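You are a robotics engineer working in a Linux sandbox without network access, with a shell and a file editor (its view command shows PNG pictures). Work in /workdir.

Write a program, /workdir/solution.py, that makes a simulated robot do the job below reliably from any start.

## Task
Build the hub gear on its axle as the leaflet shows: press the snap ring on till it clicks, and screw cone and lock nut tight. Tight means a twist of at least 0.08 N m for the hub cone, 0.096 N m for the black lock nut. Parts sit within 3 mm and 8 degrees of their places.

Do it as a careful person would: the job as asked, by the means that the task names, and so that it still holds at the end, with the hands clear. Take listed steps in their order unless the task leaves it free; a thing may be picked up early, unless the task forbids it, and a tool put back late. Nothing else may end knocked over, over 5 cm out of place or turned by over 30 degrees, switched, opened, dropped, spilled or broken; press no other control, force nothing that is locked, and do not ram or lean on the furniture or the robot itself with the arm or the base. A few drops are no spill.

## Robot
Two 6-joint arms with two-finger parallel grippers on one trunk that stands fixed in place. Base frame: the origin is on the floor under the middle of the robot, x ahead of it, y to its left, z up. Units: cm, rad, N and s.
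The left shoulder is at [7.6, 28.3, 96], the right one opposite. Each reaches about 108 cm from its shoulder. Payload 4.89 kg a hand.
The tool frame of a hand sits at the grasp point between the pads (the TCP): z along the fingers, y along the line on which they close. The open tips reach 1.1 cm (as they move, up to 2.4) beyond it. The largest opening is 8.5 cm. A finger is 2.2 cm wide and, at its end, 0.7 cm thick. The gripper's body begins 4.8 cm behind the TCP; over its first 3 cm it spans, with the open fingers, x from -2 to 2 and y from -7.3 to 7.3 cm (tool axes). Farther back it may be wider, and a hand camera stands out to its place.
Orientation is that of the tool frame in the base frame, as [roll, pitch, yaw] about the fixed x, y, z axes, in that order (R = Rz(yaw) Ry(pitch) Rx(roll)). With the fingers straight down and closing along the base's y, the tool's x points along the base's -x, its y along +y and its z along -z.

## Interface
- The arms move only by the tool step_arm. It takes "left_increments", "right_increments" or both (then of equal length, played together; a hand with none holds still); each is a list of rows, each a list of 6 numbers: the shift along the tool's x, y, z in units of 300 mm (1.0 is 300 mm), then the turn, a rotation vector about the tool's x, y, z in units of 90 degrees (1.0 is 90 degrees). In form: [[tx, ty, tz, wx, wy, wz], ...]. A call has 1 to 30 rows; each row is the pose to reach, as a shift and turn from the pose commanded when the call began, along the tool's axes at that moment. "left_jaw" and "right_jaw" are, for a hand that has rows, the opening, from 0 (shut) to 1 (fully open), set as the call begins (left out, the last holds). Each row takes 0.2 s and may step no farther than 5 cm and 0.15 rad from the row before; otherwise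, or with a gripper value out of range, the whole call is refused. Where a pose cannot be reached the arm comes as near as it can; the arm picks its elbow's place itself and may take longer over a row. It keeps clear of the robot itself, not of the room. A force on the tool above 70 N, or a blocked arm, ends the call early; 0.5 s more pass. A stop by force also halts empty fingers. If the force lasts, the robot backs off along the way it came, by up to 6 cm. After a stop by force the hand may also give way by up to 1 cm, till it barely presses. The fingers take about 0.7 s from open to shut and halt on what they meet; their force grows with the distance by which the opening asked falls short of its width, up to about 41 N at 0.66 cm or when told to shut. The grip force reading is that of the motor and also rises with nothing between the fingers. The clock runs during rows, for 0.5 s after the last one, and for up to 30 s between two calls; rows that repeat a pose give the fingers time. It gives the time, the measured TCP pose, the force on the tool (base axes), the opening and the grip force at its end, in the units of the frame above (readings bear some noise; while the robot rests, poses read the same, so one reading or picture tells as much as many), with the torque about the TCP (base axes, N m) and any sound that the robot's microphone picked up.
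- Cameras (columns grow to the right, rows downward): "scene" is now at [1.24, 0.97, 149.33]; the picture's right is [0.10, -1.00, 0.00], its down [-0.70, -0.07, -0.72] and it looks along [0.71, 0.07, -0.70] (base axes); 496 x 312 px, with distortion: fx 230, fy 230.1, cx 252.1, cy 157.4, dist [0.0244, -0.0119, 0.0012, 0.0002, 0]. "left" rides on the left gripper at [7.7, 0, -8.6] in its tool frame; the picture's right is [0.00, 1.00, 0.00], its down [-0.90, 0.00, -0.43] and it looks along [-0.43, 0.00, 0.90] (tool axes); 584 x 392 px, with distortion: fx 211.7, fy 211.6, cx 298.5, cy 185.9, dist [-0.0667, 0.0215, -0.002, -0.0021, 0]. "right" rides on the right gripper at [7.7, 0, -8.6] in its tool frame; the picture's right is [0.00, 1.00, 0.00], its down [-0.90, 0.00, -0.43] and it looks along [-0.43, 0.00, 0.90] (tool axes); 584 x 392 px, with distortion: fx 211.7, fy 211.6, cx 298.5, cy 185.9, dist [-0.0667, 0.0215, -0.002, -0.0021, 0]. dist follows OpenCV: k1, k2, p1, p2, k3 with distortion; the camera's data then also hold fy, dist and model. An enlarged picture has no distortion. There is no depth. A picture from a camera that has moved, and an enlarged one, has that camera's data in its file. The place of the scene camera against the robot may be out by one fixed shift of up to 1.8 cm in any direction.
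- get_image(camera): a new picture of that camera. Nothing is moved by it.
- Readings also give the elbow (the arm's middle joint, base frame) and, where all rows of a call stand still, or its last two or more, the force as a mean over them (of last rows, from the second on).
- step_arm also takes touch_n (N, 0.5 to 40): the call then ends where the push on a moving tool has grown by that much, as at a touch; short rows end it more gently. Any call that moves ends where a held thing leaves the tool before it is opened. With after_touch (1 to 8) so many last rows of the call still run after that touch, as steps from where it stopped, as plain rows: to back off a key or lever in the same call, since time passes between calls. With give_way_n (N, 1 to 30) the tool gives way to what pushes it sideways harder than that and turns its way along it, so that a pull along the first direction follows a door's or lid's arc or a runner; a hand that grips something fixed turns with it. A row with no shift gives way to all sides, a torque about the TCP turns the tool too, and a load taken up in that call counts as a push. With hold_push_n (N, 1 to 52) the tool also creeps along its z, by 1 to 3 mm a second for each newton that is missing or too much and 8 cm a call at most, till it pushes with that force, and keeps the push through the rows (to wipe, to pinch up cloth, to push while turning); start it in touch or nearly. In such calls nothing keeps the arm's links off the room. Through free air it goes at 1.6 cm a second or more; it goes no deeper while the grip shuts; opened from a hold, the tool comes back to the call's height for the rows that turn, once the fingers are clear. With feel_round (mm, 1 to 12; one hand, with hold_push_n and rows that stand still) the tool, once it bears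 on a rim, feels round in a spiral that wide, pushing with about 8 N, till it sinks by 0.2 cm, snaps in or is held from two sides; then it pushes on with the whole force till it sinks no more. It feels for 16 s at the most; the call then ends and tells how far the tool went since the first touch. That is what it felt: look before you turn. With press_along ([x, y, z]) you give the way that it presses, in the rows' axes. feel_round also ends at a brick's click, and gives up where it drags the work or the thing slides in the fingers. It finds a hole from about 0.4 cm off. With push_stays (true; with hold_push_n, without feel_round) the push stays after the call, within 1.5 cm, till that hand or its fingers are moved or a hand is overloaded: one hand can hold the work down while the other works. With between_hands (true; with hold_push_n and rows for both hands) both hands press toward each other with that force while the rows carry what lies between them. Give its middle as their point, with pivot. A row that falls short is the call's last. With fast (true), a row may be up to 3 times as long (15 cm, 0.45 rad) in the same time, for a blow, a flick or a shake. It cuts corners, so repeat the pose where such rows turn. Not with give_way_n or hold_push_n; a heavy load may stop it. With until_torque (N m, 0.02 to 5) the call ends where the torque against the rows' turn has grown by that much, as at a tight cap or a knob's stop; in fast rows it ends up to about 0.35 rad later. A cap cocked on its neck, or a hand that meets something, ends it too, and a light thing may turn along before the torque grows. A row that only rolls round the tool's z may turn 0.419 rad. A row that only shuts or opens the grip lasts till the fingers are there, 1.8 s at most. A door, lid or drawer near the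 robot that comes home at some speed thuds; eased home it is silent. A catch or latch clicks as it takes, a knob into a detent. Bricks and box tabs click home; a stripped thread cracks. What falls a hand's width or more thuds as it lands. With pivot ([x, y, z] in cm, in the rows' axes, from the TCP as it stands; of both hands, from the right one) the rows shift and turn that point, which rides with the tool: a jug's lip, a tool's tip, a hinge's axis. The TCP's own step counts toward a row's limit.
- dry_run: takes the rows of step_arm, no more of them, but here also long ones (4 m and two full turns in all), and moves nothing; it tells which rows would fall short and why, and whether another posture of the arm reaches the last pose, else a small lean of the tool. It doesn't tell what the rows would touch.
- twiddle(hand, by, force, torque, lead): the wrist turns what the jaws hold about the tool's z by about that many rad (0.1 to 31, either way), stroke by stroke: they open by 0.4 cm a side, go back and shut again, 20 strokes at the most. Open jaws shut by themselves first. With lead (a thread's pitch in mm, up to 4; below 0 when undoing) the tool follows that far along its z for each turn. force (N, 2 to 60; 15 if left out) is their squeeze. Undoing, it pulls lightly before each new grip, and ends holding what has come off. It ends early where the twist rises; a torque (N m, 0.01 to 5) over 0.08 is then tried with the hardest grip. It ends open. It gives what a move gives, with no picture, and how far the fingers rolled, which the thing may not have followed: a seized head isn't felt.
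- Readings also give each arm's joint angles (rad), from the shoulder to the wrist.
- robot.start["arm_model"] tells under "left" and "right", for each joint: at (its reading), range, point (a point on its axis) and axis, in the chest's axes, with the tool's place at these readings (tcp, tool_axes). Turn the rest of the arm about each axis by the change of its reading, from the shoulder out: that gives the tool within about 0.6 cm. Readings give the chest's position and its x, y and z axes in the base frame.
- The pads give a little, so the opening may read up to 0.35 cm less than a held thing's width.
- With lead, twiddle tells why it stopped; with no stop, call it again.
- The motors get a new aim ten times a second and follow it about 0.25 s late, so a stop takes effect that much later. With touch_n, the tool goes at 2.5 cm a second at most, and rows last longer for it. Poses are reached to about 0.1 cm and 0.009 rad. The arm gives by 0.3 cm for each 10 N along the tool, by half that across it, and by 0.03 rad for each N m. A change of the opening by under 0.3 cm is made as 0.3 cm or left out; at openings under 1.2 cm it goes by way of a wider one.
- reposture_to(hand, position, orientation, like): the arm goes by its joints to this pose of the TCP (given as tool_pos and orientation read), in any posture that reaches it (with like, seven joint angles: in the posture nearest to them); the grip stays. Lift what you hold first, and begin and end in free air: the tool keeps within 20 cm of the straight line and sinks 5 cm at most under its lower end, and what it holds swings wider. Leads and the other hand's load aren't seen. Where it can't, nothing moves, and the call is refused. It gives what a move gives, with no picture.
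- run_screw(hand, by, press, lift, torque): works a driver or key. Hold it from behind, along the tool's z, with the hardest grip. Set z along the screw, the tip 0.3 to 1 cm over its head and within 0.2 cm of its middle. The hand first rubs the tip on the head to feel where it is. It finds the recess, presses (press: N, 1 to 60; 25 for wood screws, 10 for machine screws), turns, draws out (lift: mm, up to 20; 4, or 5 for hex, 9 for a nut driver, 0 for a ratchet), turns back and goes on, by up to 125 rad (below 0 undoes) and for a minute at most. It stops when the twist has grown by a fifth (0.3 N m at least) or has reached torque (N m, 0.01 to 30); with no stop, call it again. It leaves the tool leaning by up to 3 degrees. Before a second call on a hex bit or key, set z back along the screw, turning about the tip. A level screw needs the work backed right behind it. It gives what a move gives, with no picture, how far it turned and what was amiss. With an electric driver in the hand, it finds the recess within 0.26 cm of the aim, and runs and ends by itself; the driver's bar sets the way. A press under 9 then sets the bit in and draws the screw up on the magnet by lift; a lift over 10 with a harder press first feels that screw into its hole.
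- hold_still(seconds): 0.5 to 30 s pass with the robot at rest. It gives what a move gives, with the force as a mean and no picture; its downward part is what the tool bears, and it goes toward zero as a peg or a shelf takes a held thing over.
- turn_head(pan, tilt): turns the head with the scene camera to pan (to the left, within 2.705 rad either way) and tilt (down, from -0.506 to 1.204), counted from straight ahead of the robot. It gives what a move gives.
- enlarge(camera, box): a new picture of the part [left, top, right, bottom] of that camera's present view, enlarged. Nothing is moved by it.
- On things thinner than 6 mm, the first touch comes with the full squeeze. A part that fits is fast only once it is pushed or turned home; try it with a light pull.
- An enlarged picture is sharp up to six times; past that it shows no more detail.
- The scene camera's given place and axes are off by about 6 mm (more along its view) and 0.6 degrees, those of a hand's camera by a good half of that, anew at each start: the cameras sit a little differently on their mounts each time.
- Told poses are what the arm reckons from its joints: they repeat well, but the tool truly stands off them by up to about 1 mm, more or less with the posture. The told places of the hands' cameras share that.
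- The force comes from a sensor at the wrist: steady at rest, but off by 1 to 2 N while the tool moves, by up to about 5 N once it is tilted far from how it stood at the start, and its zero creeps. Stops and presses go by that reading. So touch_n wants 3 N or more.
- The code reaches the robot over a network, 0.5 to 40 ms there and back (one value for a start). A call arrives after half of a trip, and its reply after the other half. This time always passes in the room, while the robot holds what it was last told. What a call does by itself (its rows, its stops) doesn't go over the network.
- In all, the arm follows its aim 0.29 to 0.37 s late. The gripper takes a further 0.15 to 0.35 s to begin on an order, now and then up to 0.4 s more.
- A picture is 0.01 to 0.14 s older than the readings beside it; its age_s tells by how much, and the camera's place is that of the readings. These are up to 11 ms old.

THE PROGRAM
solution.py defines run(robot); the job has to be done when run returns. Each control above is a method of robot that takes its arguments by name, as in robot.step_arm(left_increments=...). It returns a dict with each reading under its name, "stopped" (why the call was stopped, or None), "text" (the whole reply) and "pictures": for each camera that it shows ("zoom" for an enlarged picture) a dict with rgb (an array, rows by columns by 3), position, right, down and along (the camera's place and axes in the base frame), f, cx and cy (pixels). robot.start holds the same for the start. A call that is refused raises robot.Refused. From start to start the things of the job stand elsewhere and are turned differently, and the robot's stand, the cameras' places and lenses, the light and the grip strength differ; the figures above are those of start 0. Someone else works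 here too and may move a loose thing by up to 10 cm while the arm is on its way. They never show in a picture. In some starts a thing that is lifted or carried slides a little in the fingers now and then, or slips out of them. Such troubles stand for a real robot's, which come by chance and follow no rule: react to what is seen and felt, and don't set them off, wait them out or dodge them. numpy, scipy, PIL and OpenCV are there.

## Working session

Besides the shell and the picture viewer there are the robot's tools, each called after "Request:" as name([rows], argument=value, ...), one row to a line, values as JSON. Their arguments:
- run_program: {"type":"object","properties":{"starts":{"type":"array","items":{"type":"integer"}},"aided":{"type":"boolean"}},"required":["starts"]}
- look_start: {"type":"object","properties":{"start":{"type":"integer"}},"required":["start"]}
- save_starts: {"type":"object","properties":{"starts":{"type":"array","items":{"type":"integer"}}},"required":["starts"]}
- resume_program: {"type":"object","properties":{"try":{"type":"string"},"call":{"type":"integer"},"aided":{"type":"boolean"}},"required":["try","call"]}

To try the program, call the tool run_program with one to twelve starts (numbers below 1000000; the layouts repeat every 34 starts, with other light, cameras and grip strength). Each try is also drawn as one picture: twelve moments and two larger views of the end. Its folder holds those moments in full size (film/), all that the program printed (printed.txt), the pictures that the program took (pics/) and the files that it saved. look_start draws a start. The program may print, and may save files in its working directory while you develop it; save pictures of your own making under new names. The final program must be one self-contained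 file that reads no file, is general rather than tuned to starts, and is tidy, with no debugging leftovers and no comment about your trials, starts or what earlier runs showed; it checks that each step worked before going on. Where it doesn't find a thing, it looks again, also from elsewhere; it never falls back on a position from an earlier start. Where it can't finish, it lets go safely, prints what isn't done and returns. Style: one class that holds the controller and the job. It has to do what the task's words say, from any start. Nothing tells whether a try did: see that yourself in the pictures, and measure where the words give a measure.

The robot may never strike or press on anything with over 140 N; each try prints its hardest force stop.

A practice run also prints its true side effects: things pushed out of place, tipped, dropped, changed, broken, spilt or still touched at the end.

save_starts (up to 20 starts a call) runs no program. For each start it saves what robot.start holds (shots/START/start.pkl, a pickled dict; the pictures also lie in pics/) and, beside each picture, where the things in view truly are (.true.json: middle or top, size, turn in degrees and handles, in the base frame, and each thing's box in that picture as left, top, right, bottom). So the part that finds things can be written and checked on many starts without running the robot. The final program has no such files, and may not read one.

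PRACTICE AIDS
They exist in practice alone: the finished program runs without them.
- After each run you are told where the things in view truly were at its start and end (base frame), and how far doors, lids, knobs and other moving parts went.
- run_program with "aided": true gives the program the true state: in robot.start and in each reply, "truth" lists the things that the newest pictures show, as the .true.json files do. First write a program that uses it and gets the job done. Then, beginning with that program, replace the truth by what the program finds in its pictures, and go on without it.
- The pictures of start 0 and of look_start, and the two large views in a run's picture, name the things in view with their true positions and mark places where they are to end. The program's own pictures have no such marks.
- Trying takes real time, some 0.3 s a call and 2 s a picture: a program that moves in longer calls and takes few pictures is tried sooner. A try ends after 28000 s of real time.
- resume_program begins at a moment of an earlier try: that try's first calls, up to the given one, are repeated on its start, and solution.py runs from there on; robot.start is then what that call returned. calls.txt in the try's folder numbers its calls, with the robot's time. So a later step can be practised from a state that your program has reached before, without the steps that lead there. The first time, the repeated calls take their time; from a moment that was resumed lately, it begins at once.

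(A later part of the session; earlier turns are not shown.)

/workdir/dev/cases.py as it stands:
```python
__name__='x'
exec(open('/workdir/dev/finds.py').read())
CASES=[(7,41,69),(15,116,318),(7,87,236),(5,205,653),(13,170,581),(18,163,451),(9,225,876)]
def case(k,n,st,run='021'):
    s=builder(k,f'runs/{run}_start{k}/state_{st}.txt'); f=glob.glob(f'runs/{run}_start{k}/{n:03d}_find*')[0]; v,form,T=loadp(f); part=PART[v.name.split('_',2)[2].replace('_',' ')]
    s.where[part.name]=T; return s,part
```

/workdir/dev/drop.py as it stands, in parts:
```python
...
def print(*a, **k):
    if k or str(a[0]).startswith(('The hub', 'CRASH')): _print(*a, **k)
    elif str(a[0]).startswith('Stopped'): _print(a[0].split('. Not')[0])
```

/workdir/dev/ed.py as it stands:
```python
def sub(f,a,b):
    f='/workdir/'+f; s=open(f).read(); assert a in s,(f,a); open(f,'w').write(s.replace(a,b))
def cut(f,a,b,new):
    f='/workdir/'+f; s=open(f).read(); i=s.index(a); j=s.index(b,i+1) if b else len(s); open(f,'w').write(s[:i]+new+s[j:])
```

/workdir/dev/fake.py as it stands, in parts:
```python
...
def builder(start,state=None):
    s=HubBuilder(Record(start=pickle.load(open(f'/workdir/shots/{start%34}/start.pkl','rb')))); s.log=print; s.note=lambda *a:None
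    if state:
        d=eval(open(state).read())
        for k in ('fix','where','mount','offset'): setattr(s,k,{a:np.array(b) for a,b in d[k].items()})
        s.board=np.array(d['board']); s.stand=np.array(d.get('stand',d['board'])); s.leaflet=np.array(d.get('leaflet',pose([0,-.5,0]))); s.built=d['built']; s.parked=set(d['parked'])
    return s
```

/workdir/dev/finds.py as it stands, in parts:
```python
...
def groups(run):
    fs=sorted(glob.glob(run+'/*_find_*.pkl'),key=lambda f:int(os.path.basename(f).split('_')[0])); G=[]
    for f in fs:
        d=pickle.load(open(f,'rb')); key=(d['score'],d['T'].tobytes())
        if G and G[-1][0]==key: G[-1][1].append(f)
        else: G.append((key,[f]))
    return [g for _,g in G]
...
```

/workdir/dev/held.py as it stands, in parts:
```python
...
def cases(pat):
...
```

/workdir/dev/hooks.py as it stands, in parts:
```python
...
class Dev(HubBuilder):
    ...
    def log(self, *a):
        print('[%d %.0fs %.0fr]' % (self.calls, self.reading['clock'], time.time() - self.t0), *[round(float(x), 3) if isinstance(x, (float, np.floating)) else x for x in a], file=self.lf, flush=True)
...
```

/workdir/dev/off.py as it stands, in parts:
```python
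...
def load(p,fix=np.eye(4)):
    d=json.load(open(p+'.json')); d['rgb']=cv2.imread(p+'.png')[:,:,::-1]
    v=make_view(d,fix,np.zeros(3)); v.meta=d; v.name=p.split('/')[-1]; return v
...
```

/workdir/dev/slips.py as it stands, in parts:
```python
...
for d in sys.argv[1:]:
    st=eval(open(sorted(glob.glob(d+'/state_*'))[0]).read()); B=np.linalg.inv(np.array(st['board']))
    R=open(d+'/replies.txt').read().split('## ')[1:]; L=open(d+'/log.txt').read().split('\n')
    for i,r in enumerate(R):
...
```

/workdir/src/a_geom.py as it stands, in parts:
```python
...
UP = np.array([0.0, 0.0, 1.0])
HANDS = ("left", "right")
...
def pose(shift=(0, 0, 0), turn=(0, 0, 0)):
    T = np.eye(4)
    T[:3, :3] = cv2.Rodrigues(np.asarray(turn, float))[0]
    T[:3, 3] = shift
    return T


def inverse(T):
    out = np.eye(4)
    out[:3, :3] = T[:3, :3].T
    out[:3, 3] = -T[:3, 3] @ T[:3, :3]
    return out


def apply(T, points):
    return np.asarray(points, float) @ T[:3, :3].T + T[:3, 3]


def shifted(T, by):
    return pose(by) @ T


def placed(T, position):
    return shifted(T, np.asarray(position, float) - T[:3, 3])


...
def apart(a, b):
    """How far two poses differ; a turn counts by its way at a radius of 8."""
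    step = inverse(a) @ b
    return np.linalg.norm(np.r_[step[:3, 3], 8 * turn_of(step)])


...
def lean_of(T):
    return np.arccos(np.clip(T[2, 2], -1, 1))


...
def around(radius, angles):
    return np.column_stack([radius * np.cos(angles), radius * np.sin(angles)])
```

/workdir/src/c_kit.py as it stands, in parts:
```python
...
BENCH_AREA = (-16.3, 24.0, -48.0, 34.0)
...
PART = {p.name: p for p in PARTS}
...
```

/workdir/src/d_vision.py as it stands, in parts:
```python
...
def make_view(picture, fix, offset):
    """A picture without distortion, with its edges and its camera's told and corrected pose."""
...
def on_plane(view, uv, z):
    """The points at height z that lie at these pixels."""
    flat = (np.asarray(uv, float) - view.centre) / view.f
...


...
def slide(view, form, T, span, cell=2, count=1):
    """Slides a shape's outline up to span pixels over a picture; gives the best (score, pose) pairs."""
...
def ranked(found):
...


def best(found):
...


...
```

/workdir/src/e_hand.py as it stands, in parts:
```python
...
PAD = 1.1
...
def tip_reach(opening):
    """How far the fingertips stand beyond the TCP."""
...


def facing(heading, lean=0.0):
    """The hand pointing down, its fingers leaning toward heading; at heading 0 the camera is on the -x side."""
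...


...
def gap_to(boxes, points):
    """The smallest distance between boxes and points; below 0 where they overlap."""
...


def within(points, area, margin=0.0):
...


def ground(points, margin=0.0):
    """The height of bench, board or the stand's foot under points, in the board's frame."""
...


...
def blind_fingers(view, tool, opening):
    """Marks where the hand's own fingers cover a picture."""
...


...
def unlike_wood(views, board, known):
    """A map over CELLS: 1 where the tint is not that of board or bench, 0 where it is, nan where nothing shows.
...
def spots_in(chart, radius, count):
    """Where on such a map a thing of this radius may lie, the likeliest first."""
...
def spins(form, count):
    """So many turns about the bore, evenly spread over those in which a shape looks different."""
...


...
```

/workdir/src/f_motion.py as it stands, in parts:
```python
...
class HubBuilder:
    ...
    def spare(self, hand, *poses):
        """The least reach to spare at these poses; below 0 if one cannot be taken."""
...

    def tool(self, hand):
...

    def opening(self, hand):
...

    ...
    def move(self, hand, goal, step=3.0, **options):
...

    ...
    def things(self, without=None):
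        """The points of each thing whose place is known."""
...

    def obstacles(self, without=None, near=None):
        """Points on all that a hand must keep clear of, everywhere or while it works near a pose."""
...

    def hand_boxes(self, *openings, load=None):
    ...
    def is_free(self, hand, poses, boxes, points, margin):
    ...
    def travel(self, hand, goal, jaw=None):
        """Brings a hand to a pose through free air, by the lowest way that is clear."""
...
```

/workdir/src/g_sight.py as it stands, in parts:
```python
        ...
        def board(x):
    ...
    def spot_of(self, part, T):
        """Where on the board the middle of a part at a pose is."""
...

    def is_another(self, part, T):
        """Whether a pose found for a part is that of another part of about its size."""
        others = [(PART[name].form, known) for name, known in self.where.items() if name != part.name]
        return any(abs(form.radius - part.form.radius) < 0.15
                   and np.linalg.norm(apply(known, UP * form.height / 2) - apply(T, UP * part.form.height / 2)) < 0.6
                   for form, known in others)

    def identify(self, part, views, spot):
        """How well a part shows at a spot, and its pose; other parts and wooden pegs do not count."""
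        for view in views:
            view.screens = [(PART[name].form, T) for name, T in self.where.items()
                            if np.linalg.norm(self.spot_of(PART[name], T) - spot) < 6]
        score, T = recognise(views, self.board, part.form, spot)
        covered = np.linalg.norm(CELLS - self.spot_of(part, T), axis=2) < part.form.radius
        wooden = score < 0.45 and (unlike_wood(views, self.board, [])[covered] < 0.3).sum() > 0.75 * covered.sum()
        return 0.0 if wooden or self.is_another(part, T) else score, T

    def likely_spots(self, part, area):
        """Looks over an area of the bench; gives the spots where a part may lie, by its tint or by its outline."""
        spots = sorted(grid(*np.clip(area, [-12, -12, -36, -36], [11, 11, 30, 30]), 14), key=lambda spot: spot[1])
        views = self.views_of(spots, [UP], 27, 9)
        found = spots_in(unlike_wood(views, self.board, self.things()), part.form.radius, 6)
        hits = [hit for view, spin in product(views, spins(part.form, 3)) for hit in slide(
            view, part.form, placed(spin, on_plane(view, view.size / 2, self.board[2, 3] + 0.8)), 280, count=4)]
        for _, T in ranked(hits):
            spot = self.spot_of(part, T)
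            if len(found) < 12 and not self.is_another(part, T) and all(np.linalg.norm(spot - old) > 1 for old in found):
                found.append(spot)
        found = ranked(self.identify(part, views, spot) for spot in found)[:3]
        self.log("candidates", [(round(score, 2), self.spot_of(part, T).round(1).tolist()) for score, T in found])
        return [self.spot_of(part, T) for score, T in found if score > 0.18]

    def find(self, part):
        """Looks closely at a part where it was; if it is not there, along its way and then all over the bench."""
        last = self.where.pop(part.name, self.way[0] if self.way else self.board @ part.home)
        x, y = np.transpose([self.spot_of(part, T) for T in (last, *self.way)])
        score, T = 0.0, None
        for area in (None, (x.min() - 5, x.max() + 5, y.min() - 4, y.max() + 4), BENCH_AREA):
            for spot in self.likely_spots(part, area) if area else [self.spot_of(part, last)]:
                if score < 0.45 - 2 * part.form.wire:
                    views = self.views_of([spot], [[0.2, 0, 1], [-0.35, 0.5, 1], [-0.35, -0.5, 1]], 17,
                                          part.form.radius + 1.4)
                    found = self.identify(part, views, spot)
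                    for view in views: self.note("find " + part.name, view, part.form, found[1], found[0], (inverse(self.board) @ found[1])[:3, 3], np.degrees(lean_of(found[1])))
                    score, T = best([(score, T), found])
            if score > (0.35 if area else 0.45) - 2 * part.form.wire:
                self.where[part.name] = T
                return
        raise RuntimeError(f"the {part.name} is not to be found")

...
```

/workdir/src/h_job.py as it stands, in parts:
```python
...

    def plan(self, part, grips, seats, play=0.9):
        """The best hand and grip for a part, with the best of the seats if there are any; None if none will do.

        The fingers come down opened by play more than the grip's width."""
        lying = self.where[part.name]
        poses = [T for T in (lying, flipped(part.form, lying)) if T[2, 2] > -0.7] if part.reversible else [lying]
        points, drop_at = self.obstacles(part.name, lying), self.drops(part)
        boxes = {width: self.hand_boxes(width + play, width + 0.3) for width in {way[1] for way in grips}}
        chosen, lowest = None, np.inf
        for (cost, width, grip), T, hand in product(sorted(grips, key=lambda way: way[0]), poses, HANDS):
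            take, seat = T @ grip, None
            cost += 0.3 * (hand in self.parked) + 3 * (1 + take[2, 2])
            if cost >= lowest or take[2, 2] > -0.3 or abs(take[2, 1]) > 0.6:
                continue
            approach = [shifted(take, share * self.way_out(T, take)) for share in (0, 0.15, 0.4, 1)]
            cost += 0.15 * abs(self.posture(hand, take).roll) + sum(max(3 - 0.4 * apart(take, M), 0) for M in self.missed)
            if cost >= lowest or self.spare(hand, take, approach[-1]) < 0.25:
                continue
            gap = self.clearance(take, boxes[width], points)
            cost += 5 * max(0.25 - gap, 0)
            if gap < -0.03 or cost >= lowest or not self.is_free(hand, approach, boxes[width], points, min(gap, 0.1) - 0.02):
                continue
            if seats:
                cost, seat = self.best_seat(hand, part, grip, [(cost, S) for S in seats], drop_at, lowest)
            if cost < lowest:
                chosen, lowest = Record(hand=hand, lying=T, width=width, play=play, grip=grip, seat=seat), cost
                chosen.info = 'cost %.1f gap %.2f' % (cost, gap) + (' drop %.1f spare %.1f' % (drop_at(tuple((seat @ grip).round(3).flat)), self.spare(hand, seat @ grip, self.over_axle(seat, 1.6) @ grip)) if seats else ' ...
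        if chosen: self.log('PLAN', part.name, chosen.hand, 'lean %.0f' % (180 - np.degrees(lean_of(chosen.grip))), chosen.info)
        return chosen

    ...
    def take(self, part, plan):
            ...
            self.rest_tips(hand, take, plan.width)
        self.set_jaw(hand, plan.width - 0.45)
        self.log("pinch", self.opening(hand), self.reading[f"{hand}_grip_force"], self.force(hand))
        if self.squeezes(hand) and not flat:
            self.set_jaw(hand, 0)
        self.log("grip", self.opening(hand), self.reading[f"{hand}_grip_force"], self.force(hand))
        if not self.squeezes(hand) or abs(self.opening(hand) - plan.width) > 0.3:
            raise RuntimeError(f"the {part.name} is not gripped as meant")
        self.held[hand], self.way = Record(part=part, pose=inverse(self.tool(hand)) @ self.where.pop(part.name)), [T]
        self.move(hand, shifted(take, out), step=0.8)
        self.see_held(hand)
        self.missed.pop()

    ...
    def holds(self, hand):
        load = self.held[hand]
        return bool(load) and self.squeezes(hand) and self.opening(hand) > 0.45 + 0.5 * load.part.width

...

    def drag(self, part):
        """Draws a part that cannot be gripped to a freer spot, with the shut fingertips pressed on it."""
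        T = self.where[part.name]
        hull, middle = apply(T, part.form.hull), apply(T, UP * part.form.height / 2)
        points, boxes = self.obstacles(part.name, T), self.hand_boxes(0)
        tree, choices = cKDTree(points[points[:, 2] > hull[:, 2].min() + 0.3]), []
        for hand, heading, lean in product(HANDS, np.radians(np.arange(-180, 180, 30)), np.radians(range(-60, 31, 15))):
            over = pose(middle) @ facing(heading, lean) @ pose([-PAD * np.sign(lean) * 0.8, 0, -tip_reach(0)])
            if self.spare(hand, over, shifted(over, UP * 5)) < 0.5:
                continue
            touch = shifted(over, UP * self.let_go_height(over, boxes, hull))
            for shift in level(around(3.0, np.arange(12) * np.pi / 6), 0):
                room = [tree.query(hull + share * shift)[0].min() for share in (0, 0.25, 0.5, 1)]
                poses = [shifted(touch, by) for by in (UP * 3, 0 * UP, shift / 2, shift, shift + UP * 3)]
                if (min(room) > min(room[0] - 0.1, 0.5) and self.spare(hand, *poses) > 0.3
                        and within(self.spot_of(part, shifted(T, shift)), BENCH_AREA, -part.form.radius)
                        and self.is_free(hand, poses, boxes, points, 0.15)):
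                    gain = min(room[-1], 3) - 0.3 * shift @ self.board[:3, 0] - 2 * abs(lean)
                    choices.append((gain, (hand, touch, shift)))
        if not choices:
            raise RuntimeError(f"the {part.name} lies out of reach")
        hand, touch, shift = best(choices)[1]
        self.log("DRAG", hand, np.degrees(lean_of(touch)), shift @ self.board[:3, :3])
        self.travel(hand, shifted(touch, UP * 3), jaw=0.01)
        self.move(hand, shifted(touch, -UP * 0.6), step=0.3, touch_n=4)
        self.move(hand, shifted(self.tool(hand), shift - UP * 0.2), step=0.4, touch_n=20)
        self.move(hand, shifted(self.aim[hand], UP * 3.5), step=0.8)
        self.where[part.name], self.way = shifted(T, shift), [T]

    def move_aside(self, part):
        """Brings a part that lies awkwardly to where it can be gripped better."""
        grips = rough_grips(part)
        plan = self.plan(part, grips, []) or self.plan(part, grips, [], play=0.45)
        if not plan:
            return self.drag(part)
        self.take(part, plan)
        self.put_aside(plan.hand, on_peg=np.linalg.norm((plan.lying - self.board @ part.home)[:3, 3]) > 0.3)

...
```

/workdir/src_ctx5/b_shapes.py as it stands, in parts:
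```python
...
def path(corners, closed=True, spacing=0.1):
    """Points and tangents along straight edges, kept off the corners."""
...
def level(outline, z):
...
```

```bash
cd /workdir
cat > dev/t.py <<'E'
exec(open('/workdir/dev/ed.py').read())
cut('src/h_job.py','    def drag(','    def move_aside(','''    def push_clear(self, part):
        """Pushes a part that cannot be gripped to a freer spot, with the shut fingertips."""
        T = self.where[part.name]
        hull, points, boxes = apply(T, part.form.hull), self.obstacles(part.name, T), self.hand_boxes(0)
        tips = np.array([*hull[:, :2].mean(0), max(hull[:, 2].min() + 0.25, hull[:, 2].mean() - 0.4)])
        tree, choices = cKDTree(points[points[:, 2] > hull[:, 2].min() + 0.3]), []
        for way in level(around(1, np.arange(12) * np.pi / 6), 0):
            room = [tree.query(hull + distance * way)[0].min() for distance in (0, 0.7, 1.5, 3)]
            end = self.spot_of(part, shifted(T, 3 * way))
            if (min(room) < min(room[0] - 0.1, 0.5) or not within(end, BENCH_AREA, -part.form.radius)
                    or ground(end) > ground(self.spot_of(part, T))):
                continue
            for hand, heading, lean in product(HANDS, np.radians(range(-180, 180, 30)), np.radians(range(-60, 31, 15))):
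                start = pose(tips) @ facing(heading, lean) @ pose([-PAD * np.sign(lean), 0, -tip_reach(0)])
                while gap_to(boxes, apply(inverse(start), np.vstack([hull, hull - 1.5 * UP]))) < 0.2:
                    start = shifted(start, -0.3 * way)
                poses = [shifted(start, by) for by in (3 * UP, 0 * UP, 1.7 * way, 3.4 * way, 3.4 * way + 3 * UP)]
                if self.spare(hand, *poses) > 0.3 and self.is_free(hand, poses, boxes, points, 0.1):
                    gain = min(room[-1], 3) - way @ self.board[:3, 0] - 2 * abs(lean) + abs(way @ start[:3, 1])
                    choices.append((gain - self.tried(start), (hand, poses, way)))
        if not choices:
            raise RuntimeError(f"the {part.name} lies out of reach")
        hand, poses, way = best(choices)[1]
        self.log("PUSH", hand, np.degrees(lean_of(poses[0])), way @ self.board[:3, :3])
        self.missed.append(poses[1])
        self.travel(hand, poses[0], jaw=0.01)
        self.move(hand, poses[1], step=0.5, touch_n=6)
        self.move(hand, shifted(self.aim[hand], 3.4 * way), step=0.3, touch_n=10)
        self.move(hand, shifted(self.aim[hand], 3.5 * UP), step=0.8)
        self.where[part.name], self.way = shifted(T, 2.5 * way), [T]

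''')
sub('src/h_job.py','return self.drag(part)','return self.push_clear(part)')
sub('src/h_job.py','sum(max(3 - 0.4 * apart(take, M), 0) for M in self.missed)','self.tried(take)')
sub('src/h_job.py','''    def plan(self, part''','''    def tried(self, T):
        """A cost for a pose of the hand that is like those that have failed on this part."""
        return sum(max(3 - 0.4 * apart(T, failed), 0) for failed in self.missed)

    def plan(self, part''')
sub('src/h_job.py','''        self.held[hand], self.way = Record(part=part, pose=inverse(self.tool(hand)) @ self.where.pop(part.name)), [T]
''','''        self.held[hand] = Record(part=part, width=plan.width, pose=inverse(self.tool(hand)) @ T)
        self.way = [self.where.pop(part.name)]
''')
sub('src/h_job.py','self.opening(hand) > 0.45 + 0.5 * load.part.width','self.opening(hand) > 0.5 * load.width')
cut('src/g_sight.py','    def is_another(','    def identify(','''    def is_another(self, part, T):
        """Whether a pose found for a part lies largely within, or right under, other parts."""
        inside = np.zeros(len(part.form.hull), bool)
        for name in set(self.where) - {part.name}:
            points, tubes = apply(inverse(self.where[name]) @ T, part.form.hull)[:, None], PART[name].form.tubes
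            radii = np.linalg.norm(points[..., :2] - tubes[:, 4:6], axis=2)
            inside |= ((radii > tubes[:, 0] - 0.15) & (radii < tubes[:, 1] + 0.15)
                       & (points[..., 2] > tubes[:, 2] - 1.0) & (points[..., 2] < tubes[:, 3] - 0.05)).any(1)
        return inside.mean() > 0.35

''')
cut('src/g_sight.py','        found = spots_in(unlike_wood(views, self.board, self.things()), part.form.radius, 6)','    def find(self','''        tinted, outlined = spots_in(unlike_wood(views, self.board, self.things()), part.form.radius, 6), []
        hits = [hit for view, spin in product(views, spins(part.form, 3)) for hit in slide(
            view, part.form, placed(spin, on_plane(view, view.size / 2, self.board[2, 3] + 0.8)), 280, count=4)]
        for _, T in ranked(hits):
            spot = self.spot_of(part, T)
            if not self.is_another(part, T) and all(np.linalg.norm(spot - old) > 1 for old in tinted + outlined):
                outlined.append(spot)
        found = [pair for spots, count in ((tinted, 3), (outlined[:6], 2))
                 for pair in ranked(self.identify(part, views, spot) for spot in spots)[:count]]
        self.log("candidates", [(round(score, 2), self.spot_of(part, T).round(1).tolist()) for score, T in found])
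        return [self.spot_of(part, T) for score, T in found if score > 0.18]

''')
E
python3 dev/t.py
cat > dev/t.py <<'E'
exec(open('/workdir/dev/cases.py').read())
for c in CASES[:-2]:
    s,part=case(*c); print(c,part.name); t0=time.time()
    s.travel=s.move=lambda *a,**k:None
    try: s.push_clear(part)
    except RuntimeError as e: print(e)
    print('  %.1fs'%(time.time()-t0))
# overlap test on all saved finds
R={r['n']:r for r in pickle.load(open('/tmp/f1.pkl','rb'))}
for run in sorted(glob.glob('runs/02[12]_start*')):
    L=open(run+'/log.txt').read(); k=int(run.split('start')[1]); sts=sorted(int(f.split('_')[-1][:-4]) for f in glob.glob(run+'/state_*'))
    for g in groups(run):
        nm=os.path.basename(g[0])[:-4]; call=int(re.search(r'\[(\d+) [^\n]*'+nm,L)[1]); d=pickle.load(open(g[0],'rb'))
        if d['score']<.2: continue
        s=builder(k,f'{run}/state_{max(x for x in sts if x<=call)}.txt'); part=PART[nm.split('_',2)[2].replace('_',' ')]
        if s.is_another(part,d['T']): print('ANOTHER',run[5:],nm,round(d['score'],2))
E
python3 dev/t.py; grep -n "candid" runs/021_start11/log.txt | head -12; grep -n "enlarge" runs/021_start11/calls.txt | sed -n '75,110p' | cut -c1-70 | head -8; ls runs/021_start11/pics | sed -n '150,170p' | tr '\n' ' '
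```

```text
(7, 41, 69) planet carrier
PUSH left 150.0 [-0.286 -0.958  0.   ]
  4.4s
(15, 116, 318) clutch spring
the clutch spring lies out of reach
  0.7s
(7, 87, 236) clutch spring
the clutch spring lies out of reach
  0.0s
(5, 205, 653) hub cone
PUSH right 165.0 [0.109 0.994 0.   ]
  1.5s
(13, 170, 581) hub cone
the hub cone lies out of reach
  0.6s
ANOTHER 022_start12 055_find_hub_cone 0.44
ANOTHER 022_start6 064_find_clutch_spring 0.24
ANOTHER 022_start7 064_find_clutch_spring 0.31
ANOTHER 022_start7 067_find_clutch_spring 0.25
149:[243 499s 834r] candidate [ 4.25 -3.6 ] 0.446
153:[251 525s 855r] candidate [-0.7   1.95] 0.158
154:[251 525s 855r] candidate [-3.55 -3.75] 0.139
155:[289 585s 913r] candidate [-3.7 -3.6] 0.298
159:[296 607s 931r] candidate [ 3.8  -3.45] 0.29
163:[302 622s 946r] candidate [ 3.8 -0.6] 0.176
224:[405 818s 1248r] candidate [-3.1 17.4] 0.716
239:[440 879s 1322r] candidate [-3.25 17.4 ] 0.704
378:[662 1312s 2333r] candidate [-15.4  -11.55] 0.604
210:210 417.1 s enlarge
212:212 427.2 s enlarge
218:218 436.0 s enlarge
223:223 449.0 s enlarge
225:225 453.6 s enlarge
228:228 461.9 s enlarge
232:232 477.6 s enlarge
234:234 479.6 s enlarge
221_zoom.png 223_zoom.json 223_zoom.png 230_zoom.json 230_zoom.png 232_zoom.json 232_zoom.png 233_zoom.json 233_zoom.png 240_zoom.json 240_zoom.png 242_zoom.json 242_zoom.png 244_zoom.json 244_zoom.png 251_zoom.json 251_zoom.png 256_zoom.json 256_zoom.png 259_zoom.json 259_zoom.png 
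```

```bash
cd /workdir && cat > dev/t.py <<'E'
exec(open('/workdir/dev/ed.py').read())
sub('src/h_job.py','''        tips = np.array([*hull[:, :2].mean(0), max(hull[:, 2].min() + 0.25, hull[:, 2].mean() - 0.4)])
''','''        heights = max(hull[:, 2].min() + 0.25, hull[:, 2].mean() - 0.4), self.board[2, 3] + 0.15
''')
sub('src/h_job.py','''            if (min(room) < min(room[0] - 0.1, 0.5) or not within(end, BENCH_AREA, -part.form.radius)
                    or ground(end) > ground(self.spot_of(part, T))):
                continue
            for hand, heading, lean in product(HANDS, np.radians(range(-180, 180, 30)), np.radians(range(-60, 31, 15))):
                start = pose(tips) @ facing(heading, lean) @ pose([-PAD * np.sign(lean), 0, -tip_reach(0)])
''','''            if (min(room) < min(room[0] - 0.1, 0.5) or room[-1] < min(room[0] + 0.5, 1.5)
                    or not within(end, BENCH_AREA, -part.form.radius) or ground(end) > ground(self.spot_of(part, T))):
                continue
            for hand, z, heading, lean in product(HANDS, heights, range(-180, 180, 30), range(-60, 31, 15)):
                start = (pose([*hull[:, :2].mean(0), z]) @ facing(*np.radians([heading, lean]))
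                         @ pose([-PAD * np.sign(lean), 0, -tip_reach(0)]))
''')
E
python3 dev/t.py
cat > dev/t.py <<'E'
exec(open('/workdir/dev/cases.py').read())
for c in CASES[:-2]:
    s,part=case(*c); print(c,part.name); t0=time.time()
    s.travel=s.move=lambda *a,**k:None
    try: s.push_clear(part)
    except RuntimeError as e: print(e)
    print('  %.1fs'%(time.time()-t0))
s=builder(11,'runs/021_start11/state_210.txt'); part=PART['planet gear 4']; s.where.pop(part.name); V=[]
for f in sorted(glob.glob('runs/021_start11/pics/*_zoom.json'),key=lambda f:int(os.path.basename(f).split('_')[0])):
    d=json.load(open(f)); n=int(os.path.basename(f).split('_')[0]); p=apply(inverse(s.board),d['position'])
    if 290<n<350 and p[2]>25:
        print(n,p); h='left'; d['rgb']=cv2.imread(f[:-4]+'png')[:,:,::-1]; v=make_view(d,s.fix[h],s.offset[h]); blind_fingers(v,v.told@inverse(s.mount[h]),8.5); V.append(v)
s.views_of=lambda *a:V[:6]; t0=time.time(); print(s.likely_spots(part,BENCH_AREA),time.time()-t0)
E
python3 dev/t.py
```

```text
(7, 41, 69) planet carrier
PUSH left 150.00000000000003 [0.727 0.687 0.   ]
  1.1s
(15, 116, 318) clutch spring
PUSH left 135.00000000000003 [0.857 0.515 0.   ]
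  0.7s
(7, 87, 236) clutch spring
the clutch spring lies out of reach
  0.0s
(5, 205, 653) hub cone
PUSH right 165.0 [ 0.806 -0.591  0.   ]
  1.5s
(13, 170, 581) hub cone
the hub cone lies out of reach
  1.1s
291 [ -0.762 -33.159  25.972]
293 [  9.221 -33.204  25.972]
296 [-10.7   -20.771  27.202]
298 [ -0.703 -20.735  27.172]
300 [  9.246 -20.743  25.942]
302 [-10.694  -8.201  27.132]
304 [-0.706 -8.186 27.172]
306 [ 9.307 -8.339 26.102]
308 [-10.695   4.217  27.182]
310 [-0.7    4.153 27.152]
312 [ 9.381  4.027 25.962]
317 [-10.926  16.736  28.392]
319 [-0.972 16.689 28.412]
321 [ 9.196 16.59  27.242]
323 [-10.772  28.998  28.432]
325 [-0.743 28.997 28.472]
327 [ 9.289 28.977 27.252]
337 [ 8.587 -3.524 27.932]
347 [-11.071  -8.928  25.062]
candidates [(np.float64(0.55), [-3.8, -4.0]), (np.float64(0.27), [-11.6, -22.9]), (np.float64(0.22), [-17.3, -31.6]), (np.float64(0.23), [11.1, -14.5]), (np.float64(0.22), [19.5, -49.8])]
[array([-3.823, -4.043]), array([-11.581, -22.922]), array([-17.253, -31.628]), array([ 11.07 , -14.542]), array([ 19.502, -49.751])] 9.78560733795166
```

```bash
cd /workdir; ls; wc -l src/* dev/*
```

```text
__pycache__
data
dev
pics
runs
shots
solution.py
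src
src_ctx5
start0
t0.py
    88 src/a_geom.py
   123 src/b_shapes.py
   139 src/c_kit.py
   214 src/d_vision.py
   288 src/e_hand.py
   217 src/f_motion.py
   270 src/g_sight.py
   526 src/h_job.py
    32 dev/ba.py
    59 dev/base.py
     7 dev/build.sh
    21 dev/cal.py
     6 dev/cases.py
    44 dev/drop.py
    32 dev/dry.py
     4 dev/ed.py
    40 dev/exp1.py
    50 dev/exp10.py
    31 dev/exp2.py
    38 dev/exp3.py
    36 dev/exp4.py
    10 dev/exp5.py
    21 dev/exp6.py
    26 dev/exp7.py
    31 dev/exp8.py
    35 dev/exp9.py
    10 dev/fake.py
    23 dev/finds.py
    20 dev/findtest.py
    24 dev/g11.py
     9 dev/g18.py
   164 dev/h_job_old.py
    23 dev/held.py
    52 dev/hooks.py
    35 dev/lay.py
     3 dev/lg.sh
    16 dev/main.py
    15 dev/mont.py
    54 dev/off.py
    10 dev/plans.py
    61 dev/prof.py
    34 dev/rep.py
    12 dev/search.py
    11 dev/show.py
    16 dev/slips.py
    14 dev/stat.py
     9 dev/stock.py
    13 dev/t.py
    18 dev/tr.py
    42 dev/tune.py
  3076 total
```

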